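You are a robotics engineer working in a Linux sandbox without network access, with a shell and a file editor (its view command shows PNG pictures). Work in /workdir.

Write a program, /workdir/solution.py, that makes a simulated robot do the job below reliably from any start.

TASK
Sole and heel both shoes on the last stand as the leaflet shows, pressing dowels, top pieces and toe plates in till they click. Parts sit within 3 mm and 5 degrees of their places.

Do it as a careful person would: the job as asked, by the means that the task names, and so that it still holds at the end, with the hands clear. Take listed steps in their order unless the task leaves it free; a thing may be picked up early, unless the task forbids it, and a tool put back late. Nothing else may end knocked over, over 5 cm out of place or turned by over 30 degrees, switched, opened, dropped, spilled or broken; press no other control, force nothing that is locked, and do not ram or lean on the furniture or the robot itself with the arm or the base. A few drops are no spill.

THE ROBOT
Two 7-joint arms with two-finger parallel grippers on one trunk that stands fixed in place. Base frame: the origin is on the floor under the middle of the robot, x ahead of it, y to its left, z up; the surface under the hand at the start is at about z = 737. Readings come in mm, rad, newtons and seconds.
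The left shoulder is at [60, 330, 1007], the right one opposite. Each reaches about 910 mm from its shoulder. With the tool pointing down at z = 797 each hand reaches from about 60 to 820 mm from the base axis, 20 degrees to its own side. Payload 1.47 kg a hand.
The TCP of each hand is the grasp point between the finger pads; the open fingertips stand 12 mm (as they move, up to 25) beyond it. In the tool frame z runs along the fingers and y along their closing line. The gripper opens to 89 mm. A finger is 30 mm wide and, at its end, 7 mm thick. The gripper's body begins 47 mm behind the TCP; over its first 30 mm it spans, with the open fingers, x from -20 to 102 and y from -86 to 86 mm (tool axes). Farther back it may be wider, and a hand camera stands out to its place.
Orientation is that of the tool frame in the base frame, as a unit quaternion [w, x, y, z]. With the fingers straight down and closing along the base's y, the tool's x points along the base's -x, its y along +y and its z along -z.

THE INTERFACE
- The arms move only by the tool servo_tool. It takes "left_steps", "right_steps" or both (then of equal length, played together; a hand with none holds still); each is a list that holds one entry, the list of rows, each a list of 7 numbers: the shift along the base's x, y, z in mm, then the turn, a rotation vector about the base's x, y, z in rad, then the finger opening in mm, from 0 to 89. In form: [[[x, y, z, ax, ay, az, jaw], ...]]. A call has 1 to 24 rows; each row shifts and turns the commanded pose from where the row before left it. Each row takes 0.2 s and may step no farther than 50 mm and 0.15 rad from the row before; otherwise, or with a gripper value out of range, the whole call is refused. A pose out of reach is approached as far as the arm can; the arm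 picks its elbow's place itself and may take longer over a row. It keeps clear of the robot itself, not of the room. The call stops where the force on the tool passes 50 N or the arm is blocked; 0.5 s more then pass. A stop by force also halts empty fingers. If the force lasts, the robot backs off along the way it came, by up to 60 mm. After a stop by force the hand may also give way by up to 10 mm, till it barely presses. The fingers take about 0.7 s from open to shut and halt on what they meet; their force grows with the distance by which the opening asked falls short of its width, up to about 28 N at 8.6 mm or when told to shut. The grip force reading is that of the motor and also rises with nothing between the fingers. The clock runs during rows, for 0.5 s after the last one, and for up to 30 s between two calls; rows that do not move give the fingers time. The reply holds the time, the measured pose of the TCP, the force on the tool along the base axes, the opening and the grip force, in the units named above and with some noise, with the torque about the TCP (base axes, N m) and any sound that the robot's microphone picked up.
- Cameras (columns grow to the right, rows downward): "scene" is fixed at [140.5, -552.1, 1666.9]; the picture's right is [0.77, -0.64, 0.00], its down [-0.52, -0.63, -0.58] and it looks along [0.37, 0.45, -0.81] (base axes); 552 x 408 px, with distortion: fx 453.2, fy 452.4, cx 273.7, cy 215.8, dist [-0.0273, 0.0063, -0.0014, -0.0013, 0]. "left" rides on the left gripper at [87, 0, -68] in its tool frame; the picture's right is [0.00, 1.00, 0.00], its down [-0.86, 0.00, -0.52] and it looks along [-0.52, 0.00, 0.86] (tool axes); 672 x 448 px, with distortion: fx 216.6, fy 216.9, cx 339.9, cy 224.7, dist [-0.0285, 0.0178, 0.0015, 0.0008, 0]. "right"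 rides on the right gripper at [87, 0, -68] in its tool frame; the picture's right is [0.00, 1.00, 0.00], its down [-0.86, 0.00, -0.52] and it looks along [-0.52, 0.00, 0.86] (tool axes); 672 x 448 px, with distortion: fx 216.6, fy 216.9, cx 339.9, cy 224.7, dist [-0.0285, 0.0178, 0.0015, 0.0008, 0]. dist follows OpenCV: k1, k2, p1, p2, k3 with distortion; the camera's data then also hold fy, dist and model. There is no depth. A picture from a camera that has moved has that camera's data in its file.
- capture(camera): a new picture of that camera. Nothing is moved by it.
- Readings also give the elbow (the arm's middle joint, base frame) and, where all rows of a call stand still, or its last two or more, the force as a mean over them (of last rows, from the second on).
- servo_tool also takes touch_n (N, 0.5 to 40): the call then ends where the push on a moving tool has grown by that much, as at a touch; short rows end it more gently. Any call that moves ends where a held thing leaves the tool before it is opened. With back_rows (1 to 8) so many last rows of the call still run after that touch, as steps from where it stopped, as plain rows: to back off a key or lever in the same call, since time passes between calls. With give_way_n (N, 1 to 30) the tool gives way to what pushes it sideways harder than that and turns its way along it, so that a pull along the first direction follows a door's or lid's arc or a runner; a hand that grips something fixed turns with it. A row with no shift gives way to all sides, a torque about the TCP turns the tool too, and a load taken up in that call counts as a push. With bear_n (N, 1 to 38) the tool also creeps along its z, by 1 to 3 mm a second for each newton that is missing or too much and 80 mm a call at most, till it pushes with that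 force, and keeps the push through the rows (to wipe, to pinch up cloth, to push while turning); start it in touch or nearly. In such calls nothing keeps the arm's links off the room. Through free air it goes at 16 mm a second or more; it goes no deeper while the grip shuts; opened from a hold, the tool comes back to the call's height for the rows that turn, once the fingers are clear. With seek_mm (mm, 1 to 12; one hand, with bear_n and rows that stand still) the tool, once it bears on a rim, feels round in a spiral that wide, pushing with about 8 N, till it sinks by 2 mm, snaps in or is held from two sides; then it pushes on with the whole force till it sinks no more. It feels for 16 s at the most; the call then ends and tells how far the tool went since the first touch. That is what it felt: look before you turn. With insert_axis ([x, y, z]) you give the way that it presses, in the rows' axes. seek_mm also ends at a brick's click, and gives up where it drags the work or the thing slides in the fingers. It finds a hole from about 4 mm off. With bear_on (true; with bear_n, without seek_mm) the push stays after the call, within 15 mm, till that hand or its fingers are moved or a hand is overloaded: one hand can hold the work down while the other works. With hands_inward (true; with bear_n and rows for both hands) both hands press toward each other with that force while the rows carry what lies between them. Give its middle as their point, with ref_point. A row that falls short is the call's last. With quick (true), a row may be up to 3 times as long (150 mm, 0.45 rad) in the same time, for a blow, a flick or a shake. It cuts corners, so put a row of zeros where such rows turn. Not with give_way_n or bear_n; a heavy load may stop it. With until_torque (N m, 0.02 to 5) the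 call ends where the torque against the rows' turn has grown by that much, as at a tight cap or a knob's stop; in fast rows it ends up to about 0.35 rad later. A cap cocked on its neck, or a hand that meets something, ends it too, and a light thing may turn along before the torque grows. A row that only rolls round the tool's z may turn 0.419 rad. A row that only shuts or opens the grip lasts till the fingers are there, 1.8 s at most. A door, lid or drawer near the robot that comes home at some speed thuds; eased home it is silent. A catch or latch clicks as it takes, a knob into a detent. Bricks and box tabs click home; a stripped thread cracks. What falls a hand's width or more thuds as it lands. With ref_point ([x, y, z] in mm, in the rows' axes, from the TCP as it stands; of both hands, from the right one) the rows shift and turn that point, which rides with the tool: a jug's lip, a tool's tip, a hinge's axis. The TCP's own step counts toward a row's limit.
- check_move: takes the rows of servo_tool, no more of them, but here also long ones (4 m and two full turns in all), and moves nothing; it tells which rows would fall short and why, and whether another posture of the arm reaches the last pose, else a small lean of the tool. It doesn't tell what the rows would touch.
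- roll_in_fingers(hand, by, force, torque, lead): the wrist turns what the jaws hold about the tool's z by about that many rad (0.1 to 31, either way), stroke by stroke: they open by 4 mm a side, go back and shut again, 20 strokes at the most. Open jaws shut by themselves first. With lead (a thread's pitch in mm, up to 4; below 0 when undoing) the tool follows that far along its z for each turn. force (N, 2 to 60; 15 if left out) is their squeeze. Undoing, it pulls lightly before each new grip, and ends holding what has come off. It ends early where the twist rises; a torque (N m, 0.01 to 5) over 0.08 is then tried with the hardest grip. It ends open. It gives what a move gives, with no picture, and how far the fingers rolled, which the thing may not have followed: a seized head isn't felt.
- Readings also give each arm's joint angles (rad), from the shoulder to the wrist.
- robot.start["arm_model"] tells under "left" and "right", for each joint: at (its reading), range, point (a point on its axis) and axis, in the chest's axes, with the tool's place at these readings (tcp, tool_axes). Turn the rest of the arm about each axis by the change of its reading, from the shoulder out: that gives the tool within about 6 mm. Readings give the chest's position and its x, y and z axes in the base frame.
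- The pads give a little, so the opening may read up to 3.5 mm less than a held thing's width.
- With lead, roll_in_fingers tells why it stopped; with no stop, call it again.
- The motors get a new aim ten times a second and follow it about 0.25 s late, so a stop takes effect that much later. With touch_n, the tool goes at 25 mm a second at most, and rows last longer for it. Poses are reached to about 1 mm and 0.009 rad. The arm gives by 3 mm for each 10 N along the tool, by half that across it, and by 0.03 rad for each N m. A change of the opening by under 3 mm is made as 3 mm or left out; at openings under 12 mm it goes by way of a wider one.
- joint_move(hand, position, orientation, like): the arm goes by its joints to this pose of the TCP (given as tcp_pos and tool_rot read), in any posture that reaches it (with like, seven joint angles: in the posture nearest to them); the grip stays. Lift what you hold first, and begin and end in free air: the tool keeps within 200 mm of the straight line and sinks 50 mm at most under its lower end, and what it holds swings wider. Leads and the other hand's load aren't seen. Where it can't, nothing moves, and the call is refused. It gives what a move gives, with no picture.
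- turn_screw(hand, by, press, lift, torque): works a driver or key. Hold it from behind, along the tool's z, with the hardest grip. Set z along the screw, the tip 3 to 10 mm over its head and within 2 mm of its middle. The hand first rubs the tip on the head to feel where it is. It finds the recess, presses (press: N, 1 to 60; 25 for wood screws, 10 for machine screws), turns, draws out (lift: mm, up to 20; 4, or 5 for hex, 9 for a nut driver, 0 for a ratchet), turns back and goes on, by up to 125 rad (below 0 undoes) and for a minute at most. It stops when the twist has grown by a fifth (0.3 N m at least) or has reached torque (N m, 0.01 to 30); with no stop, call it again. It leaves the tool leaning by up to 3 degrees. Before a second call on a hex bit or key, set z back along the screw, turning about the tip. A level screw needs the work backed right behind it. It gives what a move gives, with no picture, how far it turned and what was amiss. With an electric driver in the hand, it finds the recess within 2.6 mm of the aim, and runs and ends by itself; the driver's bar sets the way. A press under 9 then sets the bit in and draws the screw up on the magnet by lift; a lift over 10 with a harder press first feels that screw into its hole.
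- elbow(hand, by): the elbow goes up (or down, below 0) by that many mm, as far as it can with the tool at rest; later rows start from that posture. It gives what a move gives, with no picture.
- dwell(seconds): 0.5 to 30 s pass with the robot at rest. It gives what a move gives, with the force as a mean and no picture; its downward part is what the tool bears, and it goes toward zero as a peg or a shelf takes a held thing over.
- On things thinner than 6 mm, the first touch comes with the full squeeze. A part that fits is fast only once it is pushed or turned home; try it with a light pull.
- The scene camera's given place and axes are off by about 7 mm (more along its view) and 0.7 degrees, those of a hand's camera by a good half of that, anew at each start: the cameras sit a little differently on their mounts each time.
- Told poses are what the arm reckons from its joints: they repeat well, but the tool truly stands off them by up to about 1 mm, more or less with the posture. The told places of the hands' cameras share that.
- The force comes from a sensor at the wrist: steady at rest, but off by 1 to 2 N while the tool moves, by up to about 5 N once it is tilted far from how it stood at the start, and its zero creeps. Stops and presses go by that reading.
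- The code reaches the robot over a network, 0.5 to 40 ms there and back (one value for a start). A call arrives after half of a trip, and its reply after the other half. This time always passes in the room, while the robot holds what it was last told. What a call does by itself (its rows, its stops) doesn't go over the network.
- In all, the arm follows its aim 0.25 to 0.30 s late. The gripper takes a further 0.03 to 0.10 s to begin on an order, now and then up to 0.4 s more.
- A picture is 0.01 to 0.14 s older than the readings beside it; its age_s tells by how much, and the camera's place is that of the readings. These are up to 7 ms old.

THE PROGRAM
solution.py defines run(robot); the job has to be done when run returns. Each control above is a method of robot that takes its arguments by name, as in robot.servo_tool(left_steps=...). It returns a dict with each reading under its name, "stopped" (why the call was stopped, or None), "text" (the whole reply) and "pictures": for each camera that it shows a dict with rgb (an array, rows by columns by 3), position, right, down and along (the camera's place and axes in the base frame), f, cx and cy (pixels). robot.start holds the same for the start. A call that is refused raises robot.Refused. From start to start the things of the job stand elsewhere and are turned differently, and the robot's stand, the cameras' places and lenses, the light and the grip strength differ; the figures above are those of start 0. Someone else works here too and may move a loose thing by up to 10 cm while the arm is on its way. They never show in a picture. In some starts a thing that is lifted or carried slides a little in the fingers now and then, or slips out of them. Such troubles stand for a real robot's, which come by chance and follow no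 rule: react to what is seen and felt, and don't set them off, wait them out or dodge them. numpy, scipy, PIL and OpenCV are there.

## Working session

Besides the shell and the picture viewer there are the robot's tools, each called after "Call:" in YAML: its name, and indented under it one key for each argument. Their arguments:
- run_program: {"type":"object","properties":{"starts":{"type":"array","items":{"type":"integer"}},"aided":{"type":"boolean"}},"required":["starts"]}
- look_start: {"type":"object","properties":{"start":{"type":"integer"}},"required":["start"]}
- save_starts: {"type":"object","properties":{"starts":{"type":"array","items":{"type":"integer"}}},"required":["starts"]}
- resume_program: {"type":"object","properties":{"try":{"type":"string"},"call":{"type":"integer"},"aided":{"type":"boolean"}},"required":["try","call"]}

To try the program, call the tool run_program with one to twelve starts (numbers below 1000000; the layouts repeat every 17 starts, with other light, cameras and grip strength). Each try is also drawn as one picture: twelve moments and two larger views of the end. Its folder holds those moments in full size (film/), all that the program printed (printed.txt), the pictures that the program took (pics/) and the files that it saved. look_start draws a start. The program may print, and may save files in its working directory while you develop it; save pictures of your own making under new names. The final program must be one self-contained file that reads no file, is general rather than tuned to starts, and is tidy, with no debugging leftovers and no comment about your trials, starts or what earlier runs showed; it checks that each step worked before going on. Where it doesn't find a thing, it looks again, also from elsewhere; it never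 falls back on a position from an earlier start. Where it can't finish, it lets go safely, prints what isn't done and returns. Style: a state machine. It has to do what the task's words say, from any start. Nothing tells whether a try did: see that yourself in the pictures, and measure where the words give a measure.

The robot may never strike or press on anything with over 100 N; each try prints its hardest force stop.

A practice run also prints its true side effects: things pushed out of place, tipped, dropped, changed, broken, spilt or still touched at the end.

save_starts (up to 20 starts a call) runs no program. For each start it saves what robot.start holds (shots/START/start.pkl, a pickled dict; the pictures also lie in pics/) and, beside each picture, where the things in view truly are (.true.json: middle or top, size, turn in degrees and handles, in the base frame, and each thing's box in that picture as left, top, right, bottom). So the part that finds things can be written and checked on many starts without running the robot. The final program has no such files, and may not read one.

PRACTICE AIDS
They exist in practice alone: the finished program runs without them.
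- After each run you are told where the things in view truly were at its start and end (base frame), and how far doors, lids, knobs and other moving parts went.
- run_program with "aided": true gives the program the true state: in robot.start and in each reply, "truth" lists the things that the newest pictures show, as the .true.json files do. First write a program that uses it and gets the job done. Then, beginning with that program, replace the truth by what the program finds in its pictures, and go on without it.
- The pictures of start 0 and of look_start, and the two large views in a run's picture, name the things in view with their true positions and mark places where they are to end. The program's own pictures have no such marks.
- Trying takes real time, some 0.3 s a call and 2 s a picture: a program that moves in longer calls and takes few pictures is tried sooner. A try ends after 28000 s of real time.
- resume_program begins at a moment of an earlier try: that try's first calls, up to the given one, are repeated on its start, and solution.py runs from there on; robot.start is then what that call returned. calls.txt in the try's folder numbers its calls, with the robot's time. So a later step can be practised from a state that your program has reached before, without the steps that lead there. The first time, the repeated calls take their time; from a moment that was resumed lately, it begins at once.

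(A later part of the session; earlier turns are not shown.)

```bash
cd /workdir && ls && wc -l src/*.py && cat src/d_arm.py
```

```text
ap.py
ba.py
build.py
bx.py
c1.py
cp.py
crop.py
cs.py
cz.py
dbg.py
dr.py
ds.py
dv.py
dw.py
e1.py
e2.py
e3.py
e4.py
e5.py
e6.py
e7.py
ed.py
ex1.py
ex2.py
ex3.py
fk.py
geo.py
gl.sh
h1.py
h2.py
h3.pkl
h3.py
h4.py
lg.py
lib0.py
m0.py
m1.py
m1b.py
m2.py
m3.py
mc.out
mc.py
mont.py
o1.txt
o2.txt
off.py
parts.pkl
pics
runs
shoe11.pkl
shoe6.pkl
shots
show.py
sm.py
solution.py
src
src_v1
src_v2
src_v3
src_v4
src_v5
src_v6
src_v7
src_v8
stands.pkl
start0
t1.py
t10.py
t11.py
t12.py
t13.py
t14.py
t15.py
t16.py
t17.py
t18.py
t19.py
t2.py
t20.py
t21.py
t22.py
t23.py
t3.py
t30.py
t31.py
t32.py
t33.py
t34.py
t35.py
t36.py
t37.py
t38.py
t39.py
t4.py
t40.py
t41.py
t42.py
t43.py
t44.py
t45.py
t46.py
t47.py
t48.py
t49.py
t5.py
t50.py
t51.py
t52.py
t53.py
t54.py
t55.py
t56.py
t57.py
t58.py
t59.py
t6.py
t60.py
t61.py
t62.py
t63.py
t64.py
t65.py
t66.py
t67.py
t68.py
t7.py
t8.py
t9.py
tr.py
v
x1.py
x10.py
x11.py
x2.py
x3.py
x4.py
x5.py
x6.py
x7.py
x8.py
x9.py
z.py
   117 src/a_geometry.py
   291 src/b_shapes.py
   465 src/c_vision.py
   276 src/d_arm.py
   460 src/e_bench.py
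   627 src/f_job.py
  2236 total
# ---------------------------------------------------------------- the arms

DOWN = frame(roll=180)                    # the fingers point down and the camera is ahead of them
CAMERA = np.array([87.0, 0.0, -68.0])     # in the tool's axes
UPPER_ARM, FOREARM, WRIST_OFFSET, HAND_LENGTH = 297.7, 351.2, 76.0, 247.0
FOREARM_KINK = np.radians(12.75)
ELBOW_RADIUS = 150.0
FULL_STRETCH = 644.0
EASY_POSTURE = [0.0, -0.5, 0.0, 2.1, 0.0, 1.4, 0.0]
WIDE_OPEN = 89.0
PUSHES = (14, 26, 38, 42, 45, 48, 48)
GIVE = (0.25, 0.7)                        # how far each newton on the tool moves it outward and up

# How an arm stands: stretch is from shoulder to wrist, bend and twist are the angles of the last
# two joints, and berth is how much nearer the robot would let it come to the other arm at rest.
Posture = namedtuple("Posture", "elbow wrist stretch bend twist berth")


class Setback(Exception):
    """A step did not work out and has to be taken up afresh."""


@functools.lru_cache(maxsize=None)
def hand_balls(opening):
    """Balls (x, y, z, radius) in the tool's axes that cover the fingers, gripper and camera."""
    half, tip = opening / 2, tip_reach(opening)
    side = np.r_[grid((-15, 15), (half, half + 7), (tip,), (0,)),
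                 grid((-13, -6, 0, 6, 13), (half + 2, half + 5.5), (tip - 2, tip - 9), (2,)),
                 grid((-10, 0, 10), (half + 5.5,), (tip - 20, tip - 32), (6,)),
                 grid((-8, 8), (half + 10,), (tip - 49,), (12,)),
                 grid((-9, 9), (half + 24, half + 37.5), (tip - 65,), (9,)),
                 grid((-5, 5), (half + 27,), (tip - 82,), (13,)),
                 grid((-17, 17), (12, 38), (-54,), (12,)),
                 [(0, 24, -72, 30), (0, 16, -98, 33), (0, 10, -125, 36), (0, 42, -160, 13),
                  (86, 8, -84, 22), (-43, 6, -92, 19), (-43, 6, -108, 19)]]
    middle = np.r_[[(55, 0, -108, 15)], grid((0,), (0,), np.arange(-250, -149, 25), (40,))]
    return np.r_[side, side * [1, -1, 1, 1], middle]


@functools.lru_cache(maxsize=4096)
def posture_at(tool, shoulder, rest):
    """How an arm stands, with its elbow up, to bring the tool to a pose (given as bytes)."""
    axis, tcp = (tool := np.frombuffer(tool).reshape(4, 4))[:3, 2:].T
    wrist = flange = tcp - HAND_LENGTH * axis
    ahead = unit((flange - shoulder) * [1, 1, 0])
    for _ in range(3):
        wrist = flange - WRIST_OFFSET * ahead
        stretch, along = norm(wrist - shoulder), unit(wrist - shoulder)
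        cosine = np.clip((UPPER_ARM ** 2 - FOREARM ** 2 + stretch ** 2) / (2 * stretch * UPPER_ARM), -1, 1)
        over = unit(UP - along[2] * along)
        elbow = shoulder + UPPER_ARM * (cosine * along + np.sqrt(1 - cosine ** 2) * over)
        fall = np.arctan2((elbow - wrist) @ over, (wrist - elbow) @ along) + FOREARM_KINK
        forearm = np.cos(fall) * along - np.sin(fall) * over
        ahead = unit(forearm - (forearm @ axis) * axis)
    under = -np.sin(fall) * along - np.cos(fall) * over
    downward = unit(axis - (axis @ forearm) * forearm) @ under
    bend = angle_between(forearm, axis) * np.interp(downward, (-0.8, 0.4), (0, 1))
    twist = np.degrees(np.arctan2(-ahead @ tool[:3, 1], ahead @ tool[:3, 0]))
    other_arm = np.array([[shoulder], [rest + 80 * UP], [rest + 230 * UP]]) * [1, -1, 1]
    return Posture(elbow, wrist, stretch, bend, twist, norm(other_arm - [wrist, tcp - 150 * axis]).min() - 235)


class Link:
    """The robot, with its latest readings and the clicks heard so far."""

    def __init__(self, robot):
        self.robot, self.readings, self.clicks = robot, robot.start, 0

    def call(self, control, **arguments):
        try:
            reply = getattr(self.robot, control)(**arguments)
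        except self.robot.Refused as refusal:
            raise Setback(refusal) from refusal
        self.clicks += any(sound in str(reply.get("heard")) for sound in ("snap", "click"))
        self.readings = {**self.readings, **reply}
        return reply


class Arm:
    """One arm with its gripper and camera."""

    def __init__(self, link, side):
        self.link, self.side = link, side
        start = link.robot.start
        self.model, self.chest = start["arm_model"][side], frame(*start["chest position"])
        self.shoulder = apply(self.chest, self.model["point"][0])
        self.rest = shifted(DOWN, self.shoulder + [310, -110 * MIRROR[side], 20])
        self.grey = bench_tone(start["pictures"][side]["rgb"])
        self.jaw = WIDE_OPEN
        self.aim = self.tool              # where the rows sent so far have led the tool
        self.load = 0                     # how hard the tool was last told to push
        self.fix = np.eye(4)
        self.stand = None                 # the stand's pose as this arm reckons it
        self.room = None                  # the walls and the bench, once they are known

    def reading(self, name):
        return np.array(self.link.readings[f"{self.side}_{name}"], float)

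    @property
    def tool(self):
        rotation = Rotation.from_quat(np.roll(self.reading("tool_rot"), -1)).as_matrix()
        return pose_of(rotation, self.reading("tcp_pos"))

    @property
    def opening(self):
        return float(self.reading("opening"))

    @property
    def joints(self):
        return np.degrees(self.reading("joint angles"))

    def chain(self, joints):
        """The places and axes of the joints at these angles, and the TCP's place."""
        pose, places, axes = self.chest, [], []
        for angle, place, axis in zip(joints - np.degrees(self.model["at"]), self.model["point"], self.model["axis"]):
            places.append(apply(pose, place))
            axes.append(pose[:3, :3] @ axis)
            pose = turned(pose, angle * axes[-1], places[-1])
        return np.array(places), np.array(axes), apply(pose, self.model["tcp"])

    def elbow_drift(self, joints):
        """How far the elbow has swung out to a side, as a share of what is safe."""
        elbow, wrist = self.chain(joints)[0][3:5]
        aside = abs((elbow - self.shoulder) @ unit(np.cross(UP, wrist - self.shoulder)))
        gap = self.room.distance(elbow[None])[0] - ELBOW_RADIUS if self.room else 30
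        return max(aside / 90, min(aside / 25, 1 - gap / 90))

    def safe_rows(self, path):
        """How many of the poses the arm can follow, with the least motion, before its elbow drifts too far."""
        joints = self.joints
        for count, (a, b) in enumerate(zip([self.aim] + path, path)):
            places, axes, tcp = self.chain(joints)
            slopes = np.c_[np.radians(np.cross(axes, tcp - places)), axes].T
            joints = joints + np.linalg.pinv(slopes) @ np.r_[(b - a)[:3, 3], turn_vector(b @ inverse(a))]
            if count > 1 and self.elbow_drift(joints) > 1:
                return count
        return len(path)

    def posture(self, tool):
        return posture_at(tool.tobytes(), tuple(self.shoulder), tuple(self.rest[:3, 3]))

    def twist(self, tool):
        return self.posture(tool).twist

    def strain(self, tool):
        """How awkward a pose is for the arm; infinite where it is out of reach."""
        _, _, stretch, bend, twist, berth = self.posture(tool)
        if not 205 < stretch < FULL_STRETCH or abs(twist) > 160 or bend < 18 or berth < 12:
            return np.inf
        return (max(0, stretch - 625, 8 * (stretch - 637), 0.2 * (260 - stretch))
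                + max(0.03 * abs(twist), 0.4 * (abs(twist) - 105)) + max(0, 30 - bend))

    def leeway(self, tool):
        """How far a pose is from those at which the wrist flips over or the robot meets itself."""
        posture = self.posture(tool)
        return min(posture.bend - 6, posture.stretch - 190, posture.berth)

    def outward(self, tool):
        return unit((tool[:3, 3] - self.shoulder) * [1, 1, 0])

    def within_reach(self, tool):
        """The pose, drawn toward the shoulder as far as it must be."""
        return shifted(tool, -1.1 * max(0, self.posture(tool).stretch - FULL_STRETCH + 3) * self.outward(tool))

    def balls(self, tool, opening):
        """The middles and radii of balls that cover the hand and the forearm."""
        hand, posture = hand_balls(round(opening)), self.posture(tool)
        forearm = np.linspace(posture.wrist, posture.elbow, 5)
        return np.r_[apply(tool, hand[:, :3]), forearm], np.r_[hand[:, 3], [60] * 4, ELBOW_RADIUS]

    def sweep(self, start, goal):
        """Poses from start to goal along which the last joint stays within its range."""
        joint = MIRROR[self.side] * self.joints[-1]
        twists = joint + (self.twist(start) - joint + 180) % 360 - 180, self.twist(goal)
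        count = int(max(norm(goal[:3, 3] - start[:3, 3]) / 40, abs(twists[1] - twists[0]) / 15)) + 1
        poses = []
        for share in np.arange(1, count) / count:
            pose = turned(start, share * swing(start[:3, 2], goal[:3, 2]), start[:3, 3])
            pose = self.within_reach(shifted(pose, share * (goal[:3, 3] - start[:3, 3])))
            poses.append(pose @ frame(yaw=np.interp(share, (0, 1), twists) - self.twist(pose)))
        return poses + [goal]

    def move(self, poses, step=32.0, rest=0, **options):
        """Take the tool through the poses and let it rest; gives the reason if it was stopped."""
        path = [self.aim]
        for a, b in zip(path + poses, poses):
            count = int(max(norm(b[:3, 3] - a[:3, 3]) / step, norm(turn_vector(b @ inverse(a))) / 7.5)) + 1
            path += [blend(a, b, (i + 1) / count) for i in range(count)]
        path = path[1:] + path[-1:] * rest
        while path:
            count = self.safe_rows(path[:24]) if step > 30 else 24
            leg, path = path[:count], path[count:]
            rows = [np.r_[b[:3, 3] - a[:3, 3], np.radians(turn_vector(b @ inverse(a))), self.jaw].tolist()
                    for a, b in zip([self.aim] + leg, leg)]
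            reply = self.link.call("servo_tool", **{self.side + "_steps": [rows]}, **options)
            self.aim = leg[-1]
            if reply["stopped"] or "bear_n" in options or "out of reach" in reply["text"]:
                self.aim = self.tool
                return reply["stopped"] or ("the arm fell short" if path else None)
            if path and step > 30:
                self.raise_elbow()
        return None

    def miss(self, goal):
        """How far the fingertips are from where they would be at the goal."""
        tips = grid((-15, 15), (-15, 15), (20,))
        return norm(apply(self.tool, tips) - apply(goal, tips)).mean()

    def settle(self, goal, **options):
        """Lower the tool to a pose close by, again and again till it stands there exactly."""
        for _ in range(5):
            self.aim = blend(self.aim, self.tool, 0.6)
            stopped = self.move([shifted(goal, 2.5 * UP), goal], step=5, rest=1, **options)
            if stopped or self.miss(goal) < 0.5:
                return stopped
        return None

    def bear(self, force):
        """Push straight down on what the tool touches, giving way to all sides."""
        self.load = force
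        if force <= 38:
            return self.move([], rest=10, bear_n=force, give_way_n=1, insert_axis=[0, 0, -1])
        excess = self.reading("contact_force") - force * UP
        return self.move([shifted(self.aim, 0.5 * excess)], step=1.0, rest=2)

    def rub(self, goal, force):
        """Bear on what the tool touches, and draw it toward a pose and in circles round that."""
        goal = shifted(goal, (self.tool - goal)[2, 3] * UP)
        spiral = [shifted(goal, apply(frame(yaw=yaw), (1.5 + yaw / 340, 0, 0))) for yaw in range(0, 720, 45)]
        self.load = force
        self.move([goal, *spiral, goal], step=3, bear_n=force, insert_axis=[0, 0, -1])

    def push_till_click(self):
        """Push harder and harder; give up where the fingertips slip off."""
        start = self.tool
        for force in PUSHES:
            if self.link.clicks or self.miss(start) > 11 or self.bear(force):
                return

    def draw_back(self, height):
        """Raise the tool, and take back in the same row what the arm has given under a push."""
        tool = self.tool
        self.aim = shifted(tool, -self.load * (GIVE[0] * self.outward(tool) + GIVE[1] * UP))
        self.move([self.within_reach(shifted(tool, height * UP))], step=49.9 if self.load > 3 else 10, rest=1)
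        self.aim, self.load = self.tool, 0

    def grip(self, width):
        self.jaw = max(width - 12, 0.0)
        self.move([], rest=5)

    def let_go(self, opening):
        """Ease the grip off before the fingers move, so that the part doesn't spring."""
        openings = [*np.arange(max(self.jaw + 4, 12), opening - 3, 4.0), opening, opening]
        self.link.call("servo_tool", **{self.side + "_steps": [[[0.0] * 6 + [float(o)] for o in openings]]})
        self.jaw = opening

    def raise_elbow(self):
        """Bring the elbow back over the arm where it has swung out to a side."""
        for _ in range(3):
            if self.elbow_drift(self.joints) > 0.6:
                lacking = (self.posture(self.tool).elbow - self.reading("elbow"))[2]
                self.link.call("elbow", hand=self.side, by=float(max(lacking, 0) + 10))

    def unwind(self):
        """Go by the joints to the resting pose, and into an easy posture."""
        orientation = np.roll(Rotation.from_matrix(self.rest[:3, :3]).as_quat(), 1)
        self.link.call("joint_move", hand=self.side, position=self.rest[:3, 3].tolist(),
                       orientation=orientation.tolist(), like=EASY_POSTURE)

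    def view(self, picture, obstacles=None):
        return View(picture, self.fix, self.grey, self.tool, self.opening, obstacles)

    def look(self, obstacles=None):
        return self.view(self.link.call("capture", camera=self.side)["pictures"][self.side], obstacles)
```

```bash
cd /workdir && cat src/e_bench.py
```

```text
# ---------------------------------------------------------------- the bench, and planning on it

LEANS = (0, 8, -8, 16, -16, 24, -24, 32, -32, 40, -40, 48, -48, 56, -56)
LOOKOUTS = ((-45, 55, -55), (-45, -55, -55), (0, 55, -70), (0, -55, -70), (-60, 0, -90), (0, 0, -70))

# How the tool sits on a grip: at the part's underside or not, turned about its z, leaning about
# the closing line, and rolled so that one finger reaches deeper than the other.
Manner = namedtuple("Manner", "under turn lean roll", defaults=[0])
# An arm's grip on a part, with the tool's pose in the part's axes.
Take = namedtuple("Take", "arm grip manner tool")
# A way to move a part: a take, the opening with which to come and go, and the part's pose where
# it is picked and where it is put.
Hold = namedtuple("Hold", "cost part arm grip manner tool opening pick put")
# Where a part of some shape may lie, and from how far to look there.
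Lead = namedtuple("Lead", "shape point distance")


class Part:
    def __init__(self, shape, pose):
        self.shape, self.pose = shape, pose

    @property
    def centre(self):
        return self.shape.centre(self.pose)


def shoe_on(stand, side):
    return stand @ frame(y=-MIRROR[side] * SHOE_SPACING / 2)


class Bench:
    """Where things are, as far as they have been seen."""

    def __init__(self, stand):
        self.stand, self.leaflet, self.mats = stand, None, {}
        self.loose, self.fitted, self.leads = [], [], []

    @property
    def level(self):
        return self.stand[2, 3] - SHOE_HEIGHT

    def boxes(self):
        foot = self.stand @ frame(z=-SHOE_HEIGHT)
        boxes = [box(foot, *corners) for corners in ROOM_BLOCKS]
        for side in MIRROR:
            shoe = shoe_on(self.stand, side)
            boxes += sole_boxes(shoe, MIRROR[side], 32)
            boxes += [box(shoe, (x0, -y, -10), (x1, y, -depth)) for x0, x1, y, depth in SHOE_BLOCKS]
        for side, mat in self.mats.items():
            boxes += [box(mat, (x0, MIRROR[side] * y0, -20), (x1, MIRROR[side] * y1, z))
                      for x0, x1, y0, y1, z in MAT_BLOCKS]
        if self.leaflet is not None:
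            boxes.append(box(self.leaflet, LEAFLET.low - 12 * UP, LEAFLET.high))
        return boxes + [b for part in self.fitted for b in part.shape.boxes(part.pose)]

    def fixtures(self):
        return Obstacles(self.boxes())

    def obstacles(self, but=None):
        return Obstacles(self.boxes() + [b for part in self.loose if part is not but
                                         for b in part.shape.boxes(part.pose)])

    def landmarks(self):
        """All the things whose outlines are known."""
        return (self.loose + self.fitted + [Part(SHOES[side], shoe_on(self.stand, side)) for side in MIRROR]
                + [Part(MAT, mat @ frame(z=MAT.thick)) for mat in self.mats.values()]
                + [Part(FOOT, self.stand @ frame(z=FOOT.thick - SHOE_HEIGHT))])

    def neighbours(self, part):
        """The loose sheets that lie close by a part, the nearest first."""
        gaps = {other: Obstacles(other.shape.boxes(other.pose)).distance(apply(part.pose, part.shape.cloud)).min()
                for other in self.loose if other is not part and isinstance(other.shape, Sheet)}
        return sorted((other for other in gaps if gaps[other] < 35), key=gaps.get)

    def free_spots(self, part, blocked):
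        """The nearest poses on the open bench in which a part may be laid, out of another one's way."""

        def free(pose):
            points = apply(pose, shape.cloud)
            return (norm(points - blocked.centre).min() > blocked.shape.radius + 40
                    and apply(inverse(self.stand), points)[:, 0].min() > -50
                    and obstacles.distance(points + 30 * UP).min() > 29.5)

        shape, obstacles = part.shape, self.obstacles()
        spots = apply(self.stand, grid(range(0, 400, 30), range(-540, 541, 30), (-SHOE_HEIGHT,)))
        poses = (shape.lying(frame(*spot), yaw_of(part.pose) + yaw, 0)
                 for spot in sorted(spots, key=lambda spot: norm(spot - part.centre)) for yaw in (0, -90, 90))
        return list(itertools.islice(filter(free, poses), 40))

    def by_colour(self, shape, views, near, radius):
        """Sightings of the things of a shape that stand out by their colour round a point."""
        if isinstance(shape, Solid):
            fixtures = self.fixtures()
            for spot in solid_spots(shape, views):
                for guess in solid_guesses(shape, views, spot) if norm((spot - near)[:2]) < radius else []:
                    seen = fit_resting(shape, views, guess, 3)
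                    if (fixtures.distance(apply(seen.pose, shape.core)).min() > -3
                            and apply(seen.pose, shape.cloud)[:, 2].min() > self.level - 5):
                        yield seen._replace(quality=seen.quality + 0.4 * (cover(shape, views, seen.pose) - 0.5))
            return
        plane = frame(*near[:2], near[2] + shape.thick / 2)
        for view in views:
            for guess in sheet_guesses(shape, view, plane, radius, np.arange(0, 360, 10), 3):
                guess = fit(shape, [view], guess, [15, 15, 12, 4, 4, 15], shape.radius / 8 + 2)
                if guess.quality > 0.35:
                    yield fit_resting(shape, views, fit(shape, views, guess.pose, [15] * 6, 5).pose, 3)

    def by_traces(self, shape, views, near, radius):
        """Sightings of a strayed part, which may lie anyhow and on anything; doubtful ones become leads."""
        obstacles = self.obstacles()
        traces = [Traces(shape, view, self.landmarks(), obstacles) for view in views]
        traced = [fit_resting(shape, views, guess, 3) for guess in traced_guesses(shape, traces, near, radius)]
        for seen in sorted([*self.by_colour(shape, views, near, radius), *traced], key=lambda s: s.quality):
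            contours = [shape.contour(view, seen.pose) for view in views]
            support = [trace.support(apply(seen.pose, points), normal)
                       for trace, (points, normal, _) in zip(traces, contours)]
            quality = 0.35 * seen.quality + 0.65 * np.array(support) + 0.03 * ((tilt_of(seen.pose) + 1) % 90 < 2)
            gap, point = obstacles.distance(apply(seen.pose, shape.cloud)).min(), shape.centre(seen.pose)
            rests = gap < 22 and obstacles.distance(apply(seen.pose, shape.core)).min() > -8
            expected = norm(point - near) < 8 or norm(point - near) < 22 and point[2] > self.stand[2, 3]
            plain = seen.seen > 0.55 and seen.quality > (0.8 if expected else 0.92) and shape not in SOLES.values()
            if rests and (plain or quality.mean() > (0.6 if expected else 0.72)):
                yield seen._replace(quality=quality.mean())
            elif quality.max() > (0.6 if rests else 0.68):
                self.leads.insert(0, Lead(shape, point, 160))

    def locate(self, shape, views, near, radius, strayed):
        """The things of a shape that a pair of views shows round a point, the surest first."""
        if strayed and shape is not TOE_PLATE:
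            sightings = self.by_traces(shape, views, near, radius)
        else:
            sightings = (s for s in self.by_colour(shape, views, near, radius) if s.quality > 0.78 and s.seen > 0.4)
        found = []
        for sighting in sorted(sightings, key=lambda s: -s.quality):
            part = Part(shape, sighting.pose)
            part.q = sighting.quality, sighting.seen  # DEBUG
            if all(norm(part.centre - other.centre) > 20 for other in found):
                found.append(part)
        return found

    def note_parts(self, shapes, views, near, radius, strayed=False):
        """Add the parts that the views show, and leads to small ones that they only hint at."""

        def distinct(part, other):
            small = isinstance(part.shape, Solid) and isinstance(other.shape, Solid)
            return norm(part.centre - other.centre) > (4 if strayed and part.shape is not other.shape else
                                                       20 if small else 5 if other in self.fitted else 14)

        for view in views if strayed and self.leaflet is not None else []:
            view.hide([apply(self.leaflet, LEAFLET.cloud)])
        for shape in sorted(shapes, key=lambda s: -s.radius):
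            for view in views:
                view.obstacles = self.obstacles() if strayed or isinstance(shape, Solid) else self.fixtures()
            for part in self.locate(shape, views, near, radius, strayed):
                if all(distinct(part, other) for other in self.loose + self.fitted):
                    self.loose.append(part)
            if shape is TOE_PLATE:
                self.leads += [Lead(shape, point, 180) for view in views
                               for point in patches(shape, view) if norm(point - near) < radius]

    def note_mat(self, side):
        """Find a mat from the parts on their rests; its empty rests are leads."""

        def places(mat):
            return [Lead(shape, shape.centre(mat @ pose), 200) for shape, pose in mat_places(side)]

        def gap(place):
            return min([9] + [norm(part.centre - place.point) for part in self.loose if part.shape is place.shape])

        mats = [part.pose @ inverse(pose) for part in self.loose
                for shape, pose in mat_places(side) if shape is part.shape]
        mats = [frame(*mat[:2, 3], self.level, yaw_of(mat)) for mat in mats]
        mat = min(mats, key=lambda m: sum(map(gap, places(m))), default=None)
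        empty = [place for place in places(mat) if gap(place) == 9] if mats else []
        if mats and len(empty) < 6:
            self.mats[side] = mat
            self.leads += empty

    def follow_mats(self, views):
        """Where a mat has been nudged, its parts have gone with it."""
        for view in views:
            view.obstacles = None
        for side, mat in self.mats.items():
            top = mat @ frame(z=MAT.thick)
            still, seen = (fit(MAT, views, top, [far, far, 0.3, 0.1, 0.1, far / 4], far) for far in (1, 25))
            if seen.seen > 0.25 and seen.quality > max(0.5, still.quality + 0.2) and MAT.apart(seen.pose, top) > 5:
                for part in self.loose:
                    if abs(apply(inverse(mat), part.centre) / (155, 155, 60)).max() < 1:
                        part.pose = seen.pose @ inverse(top) @ part.pose
                self.mats[side] = frame(*seen.pose[:2, 3], self.level, yaw_of(seen.pose))
                print("mat moved", (seen.pose - top)[:3, 3], round(still.quality, 2), round(seen.quality, 2))  # DEBUG

    def note_leaflet(self, views):
        seen = fit(LEAFLET, views, leaflet_guess(views, self.level), [20, 20, 2, 2, 2, 6], 20)
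        if seen.quality > 0.7 and seen.seen > 0.25:
            self.leaflet = seen.pose


def clearance(arm, tool, opening, obstacles, load=None):
    """The least gap between the obstacles and the hand with its load (points in the tool's axes)."""
    middles, radii = arm.balls(tool, opening)
    gap = (obstacles.distance(middles) - radii).min()
    return gap if load is None else min(gap, obstacles.distance(apply(tool, load)).min())


def route(arm, goal, obstacles, load):
    """The lowest way to the goal that clears the obstacles, and whether it is a tight one."""

    def gaps(poses):
        """The positions along a path, and the room that the hand has at each."""
        path = [blend(a, b, share) for a, b in zip(poses, poses[1:])
                for share in np.linspace(0, 1, int(norm(b[:3, 3] - a[:3, 3]) / 15) + 2)[1:]]
        room = [min(clearance(arm, pose, opening, obstacles, load), arm.leeway(pose)) for pose in path]
        return np.array(path)[:, :3, 3], np.array(room)

    def margin(poses, wanted=14):
        """How much room is to spare along a path; less is wanted near its ends."""
        positions, room = gaps(poses)
        near_ends = np.min(end_room.clip(max=6) - 2 + 0.08 * norm(positions[:, None] - ends), 1)
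        return np.min(room - near_ends.clip(max=wanted))

    def way_out(pose):
        """The pose, or the nearest one beside or behind it, from which the hand can rise."""
        ways = [-pose[:3, 2]] + [apply(frame(yaw=yaw), (1, 0, 0.05)) for yaw in range(0, 360, 45)]
        choices = []
        for shift in [0] + [far * way for far in (25, 55, 90, 140) for way in ways]:
            beside = arm.within_reach(shifted(pose, shift)) if choices else pose
            choices.append((margin([pose, beside, raised(beside, pose[2, 3] + 200)], 5), beside))
            if choices[-1][0] >= 0:
                break
        return max(choices, key=lambda choice: choice[0])[1]

    def raised(pose, z):
        return arm.within_reach(shifted(pose, max(z - pose[2, 3], 0) * UP))

    start, opening = arm.tool, arm.jaw if load is None else arm.opening
    first, last = start, goal
    ends, end_room = (values[[0, -1]] for values in gaps([start, start, goal]))
    best = arm.sweep(start, goal)
    spare = margin([start] + best)
    if spare < 0:
        first, last = way_out(start), way_out(goal)
        for z in max(start[2, 3], goal[2, 3]) + np.arange(0, 230, 25):
            over = raised(first, z)
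            path = [first, over] + arm.sweep(over, raised(last, z)) + [last, goal]
            room = margin([start] + path)
            if room > min(spare + 1.5, 0):
                best, spare = path, room
            if spare >= 0 or z > arm.shoulder[2] + 60:
                break
    return best, first is not start or last is not goal or gaps([start] + best)[1].min() < 4


def way_to_lift(arm, part, bench):
    """The poses by which to lift a gripped part: straight up, unless something hangs over it."""

    def room(poses):
        drawn, lifted = poses
        path = [blend(drawn, lifted, share) for share in (0.15, 0.3, 0.45, 0.6, 0.8, 1)]
        caught = above and Obstacles(above).distance(np.concatenate([apply(pose, load) for pose in path])).min() < 0
        hand = [clearance(arm, pose, arm.opening, obstacles) for pose in poses]
        return min(2, hand[1], hand[0] + 4 if drawn is not tool else 2) - 4 * bool(caught)

    tool, obstacles = arm.tool, bench.obstacles(part)
    load = apply(inverse(tool) @ part.pose, part.shape.cloud)
    above = [b for other in bench.loose if other.centre[2] > part.centre[2] + 4 for b in other.shape.boxes(other.pose)]
    way = unit(np.cross(UP, tool[:3, 1]))
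    starts = [tool] + [shifted(tool, far * way + UP) for far in (12, -12, 24, -24, 36, -36, 50, -50)]
    return max(([drawn, arm.within_reach(shifted(drawn @ frame(z=-back), up * UP))]
                for drawn in starts for back, up in ((0, 30), (15, 18), (30, 6), (0, 8))[:4 if drawn is tool else 3]), key=room)


def open_side(point, obstacles):
    """The direction, as near the vertical as may be, from which what is round a point is in sight."""
    points = point + grid((-25, 0, 25), (-25, 0, 25), (14,))
    directions = [apply(frame(yaw=yaw, pitch=lean), UP) for lean in (0, 20, 35, 50) for yaw in range(0, 360, 45)]
    return min(directions, key=lambda direction: np.sum(obstacles.free_share(point + 180 * direction, points) < 1))


def viewpoint(arm, point, eye, obstacles):
    """The easiest pose of the tool in which its camera looks at a point from about eye."""
    choices = []
    for yaw, off, lift in itertools.product(range(0, 360, 30), (10, 25, 40), (0, 50, 100)):
        tool = frame(yaw=yaw) @ DOWN
        sight = apply(tool @ frame(pitch=-off), UP)
        tool = turned(tool, swing(sight, point - eye - lift * UP), np.zeros(3))
        wanted = shifted(tool, eye + lift * UP - apply(tool, CAMERA))
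        tool = arm.within_reach(wanted)
        cost = (arm.strain(tool) + 0.5 * (2 * abs(off - 25) + lift + norm(tool[:3, 3] - wanted[:3, 3]))
                + 0.3 * (180 - tilt_of(tool)) + 0.05 * abs(arm.twist(tool) - arm.twist(arm.tool)))
        choices.append((cost, tool))
    for cost, tool in sorted(choices, key=lambda c: c[0]):
        if cost < np.inf and clearance(arm, tool, WIDE_OPEN, obstacles) > 20:
            return tool
    return None


def lookout(hold, obstacles):
    """A free pose of the tool beside a hold, from which the part is in sight, if there is one."""
    arm, points = hold.arm, apply(hold.pick, hold.part.shape.inner)
    for room, shift in itertools.product((10, 4), LOOKOUTS):
        tool = arm.within_reach(hold.pick @ hold.tool @ frame(*shift))
        if (arm.strain(tool) < np.inf and clearance(arm, tool, hold.opening, obstacles) > room
                and np.mean(obstacles.free_share(apply(tool, CAMERA), points) > 0.9) > 0.7):
            return tool
    return None


@functools.lru_cache(maxsize=None)
def tool_on(shape, grip, manner):
    """The tool's pose in a part's axes for a grip."""
    rotation = frame(pitch=manner.lean) @ DOWN
    pad = apply(rotation, grid(np.arange(-15, 15.1), (0,), tip_reach(grip.width) - np.arange(0, 38, 0.5)))
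    depth = pad[:, 2].min() + grip.bite - pad[:, 2]
    middle = pad[(depth > 0) & (depth < shape.thick), 0].mean()
    face = frame(*grip.at, pitch=grip.pitch) @ (shape.overturn if manner.under else frame())
    sunk = abs(np.sin(np.radians(manner.roll))) * grip.width / 2
    return (face @ frame(z=-sunk, yaw=grip.yaw - 90 + manner.turn, roll=manner.roll)
            @ shifted(rotation, [-middle, 0, -grip.bite - pad[:, 2].min()]))


def takes_by(grips, arms, part, rolls=(0,)):
    """All the ways in which the tools can sit on these grips of a part."""
    under = all(tilt_of(part.pose @ twin) > 110 for twin in part.shape.twins)
    manners = [Manner(under, *angles) for angles in itertools.product((0, 180), LEANS, rolls)]
    return [Take(arm, grip, manner, tool_on(part.shape, grip, manner))
            for arm, grip, manner in itertools.product(arms, grips, manners)]


def makeshift_takes(arms, part, obstacles):
    """Takes of a part that lies in a tight place: good enough to move it, but not to fit it."""
    points = apply(part.pose, part.shape.cloud)

    def pinch(yaw, lean, roll, aside, bite):
        """The tool's pose, and the line between the two points of contact in its axes."""
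        attitude = frame(yaw=yaw, roll=roll) @ frame(pitch=lean) @ DOWN
        local = points @ attitude[:3, :3]
        a, b = (np.average(local, 0, np.exp(5 * (y - y.max()))) for y in (-local[:, 1], local[:, 1]))
        depth = max(a[2], b[2]) + bite - tip_reach(min(b[1] - a[1], WIDE_OPEN))
        return attitude @ frame((a[0] + b[0]) / 2 + aside, (a[1] + b[1]) / 2, depth), b - a

    def trouble(x, arm):
        tool, line = pinch(*x)
        posture, skew = arm.posture(tool), angle_between(line, np.array([0, 1, 0]))
        gap = min(clearance(arm, shifted(tool, 2.5 * UP), min(line[1] + more, WIDE_OPEN), obstacles)
                  for more in (0, 13))
        excess = (3 - gap, 3 * (posture.stretch - FULL_STRETCH + 0.5), 22 - posture.bend, line[1] - 72,
                  abs(posture.twist) - 150, 15 - posture.berth, 0.5 * (skew - 25), abs(x[3]) + abs(line[0]) / 2 - 13.5)
        return 10 * np.maximum(excess, 0).sum() + 0.5 * skew + abs(x - [0, 0, 0, 0, 4]) @ [0, 0.3, 0.5, 0.7, 3]

    bounds = np.array([(-270, 270), (-60, 60), (-15, 15), (-13, 13), (2.5, 8)])
    tries = grid(range(-180, 180, 10), range(-45, 46, 15), (0,), (-12, 0, 12), (3,)).reshape(12, -1, 5)
    for arm in arms:
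        key = functools.partial(trouble, arm=arm)
        for x in sorted((min(sector, key=key) for sector in tries), key=key)[:6]:
            best = minimize(trouble, x, (arm,), "Nelder-Mead", bounds=bounds, options={
                "maxfev": 350, "initial_simplex": np.r_[[x], x - np.diag(np.where(x > bounds.mean(1), 1, -1) * [5, 7, 3, 4, 1])]})
            tool, line = pinch(*best.x)
            if best.fun < 100:
                grip = Grip(None, round(best.x[0] % 360 / 45), 0, line[1], 6.0, best.fun)
                yield Take(arm, grip, Manner(False, 0, 0), inverse(part.pose) @ tool)


def ways_to_hold(takes, part, obstacles, puts):
    """The ways to bring a part, by one of the takes, to one of the poses puts."""

    def easiest(poses, opening):
        choices = [(np.inf, None)]
        for pose in (pose @ twin for pose in poses for twin in (shape.twins if grip.width else [frame()])):
            tilt = 180 - tilt_of(pose @ tool)
            strain = arm.strain(pose @ tool) if tilt < 66 else np.inf
            if strain == np.inf:
                continue
            gap = min(clearance(arm, shifted(pose @ tool, 2.5 * UP), jaw, obstacles) for jaw in (opening, grip.width))
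            if gap > -1.5:
                room = clearance(arm, pose @ tool @ frame(z=-14), opening, obstacles)
                slant = angle_between(apply(pose @ tool, CAMERA) - shape.centre(pose), UP)
                choices.append((strain + 0.3 * tilt + max(0, 10 - 10 * gap, 25 - 120 * gap) + 4 * max(0, 8 - room)
                                + 0.6 * max(0, slant - 55), pose))
        return min(choices, key=lambda choice: choice[0])

    shape = part.shape
    for arm, grip, manner, tool in takes:
        for spare, risk in ((8 if shape in SOLES.values() else 13, 0), (6, 30)):
            opening = grip.width + spare
            pick_cost, pick = easiest([part.pose], opening)
            if pick is not None:
                break
        put_cost, put = easiest([] if pick is None else puts, opening)
        if put is not None:
            cost = (grip.cost + risk + 0.6 * abs(manner.lean) + 3 * abs(manner.roll) + pick_cost + put_cost
                    + 0.1 * abs(part.centre[1] - put[1, 3])
                    + 0.08 * (abs(part.centre[1] - arm.shoulder[1]) + abs(put[1, 3] - arm.shoulder[1])))
            yield Hold(cost, part, arm, grip, manner, tool, opening, pick, put)


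def cost_to_fit(arms, part, obstacles, entry):
    holds = ways_to_hold(takes_by(part.shape.grips, arms, part), part, obstacles, [entry])
    return min((hold.cost for hold in holds), default=np.inf)


def stopovers(arms, part, obstacles, entry, spots):
    """The poses in which to set a part down on one of the spots, so that it is then easy to fit."""
    shape = part.shape
    rest, *others = {TOE_PLATE: (49, 62, 75), DOWEL: (90,)}.get(
        shape, (0, 70, -70) if tilt_of(part.pose) > 90 else (0,))
    choices = []
    for spot in spots:
        costs = [cost_to_fit(arms, Part(shape, shape.lying(spot, yaw, rest)), obstacles, entry)
                 for yaw in range(-15, 330, 30)]
        choices += zip(np.maximum(costs, np.roll(costs, -1)), itertools.repeat(spot), range(0, 360, 30))
    least = min(cost for cost, _, _ in choices)
    return [shifted(shape.lying(spot, yaw, pitch), 8 * (shape is TOE_PLATE) * UP)
            for cost, spot, yaw in choices if cost < least + 45 for pitch in (rest, *others)]


def pushes(arms, part, way):
    """The takes by which shut fingers stand behind a part, to push it along a level way."""

    def foremost(points, way):
        return np.average(points, 0, np.exp(points @ way - np.max(points @ way)))

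    points = apply(part.pose, part.shape.cloud)
    off_line = abs((points - part.centre) @ np.cross(UP, way))
    rear = foremost(points[off_line < off_line.min() + 16], -way)
    floor = points[norm((points - rear)[:, :2]) < 25, 2].min() - 1.5
    leans = [(0, 0), *itertools.product((20, 40, 60), range(0, 360, 45))]
    for (lean, toward), spin in itertools.product(leans, range(0, 360, 45)):
        attitude = frame(yaw=np.degrees(np.arctan2(way[1], way[0])) + toward, pitch=lean) @ DOWN @ frame(yaw=spin)
        finger = apply(attitude, grid((-15, 15), (-7, 7), tip_reach(0) - np.arange(0, 40, 2)))
        lowest = finger[:, 2].min()
        front = foremost(finger[finger[:, 2] < lowest + min(np.ptp(points[:, 2]), 12) + 2], way)
        tool = shifted(attitude, np.r_[(rear - 2.5 * way - front)[:2], floor - lowest])
        grip = Grip(None, tuple(way.round(1)), lean, 0.0, 8.0, 10 * bool(spin % 90))
        yield from (Take(arm, grip, Manner(False, 0, 0), inverse(part.pose) @ tool) for arm in arms)


def ways_to_slide(arms, part, bench, entry):
    """The ways to push a part out of a tight place, to where it is easy to take."""

    def gap(pose):
        return obstacles.distance(apply(pose, shape.cloud) + 3 * UP).min()

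    def free(pose):
        return gap(pose) > min(gap(part.pose), 0) - 1.5 and apply(inverse(bench.stand), shape.centre(pose))[0] > -50

    def easy(pose):
        return cost_to_fit(arms, Part(shape, pose), obstacles, entry if shape in SOLES.values() else pose) < 130

    shape, obstacles = part.shape, bench.obstacles(part)
    for yaw in np.arange(0, 360, 45) + yaw_of(part.pose if isinstance(shape, Sheet) else bench.stand):
        way = frame(yaw=yaw)[:3, 0]
        path = list(itertools.takewhile(free, (shifted(part.pose, far * way) for far in range(10, 141, 10))))
        for goal in itertools.islice(filter(easy, path[3::2]), 1):
            for hold in ways_to_hold(pushes(arms, part, way), part, obstacles, [goal]):
                tools = (shifted(blend(part.pose, goal, share) @ hold.tool, 2.5 * UP) for share in (0.25, 0.5, 0.75))
                if all(clearance(hold.arm, tool, 0, obstacles) > -0.5 for tool in tools):
                    yield hold._replace(cost=hold.cost + 0.4 * shape.apart(part.pose, goal))
```

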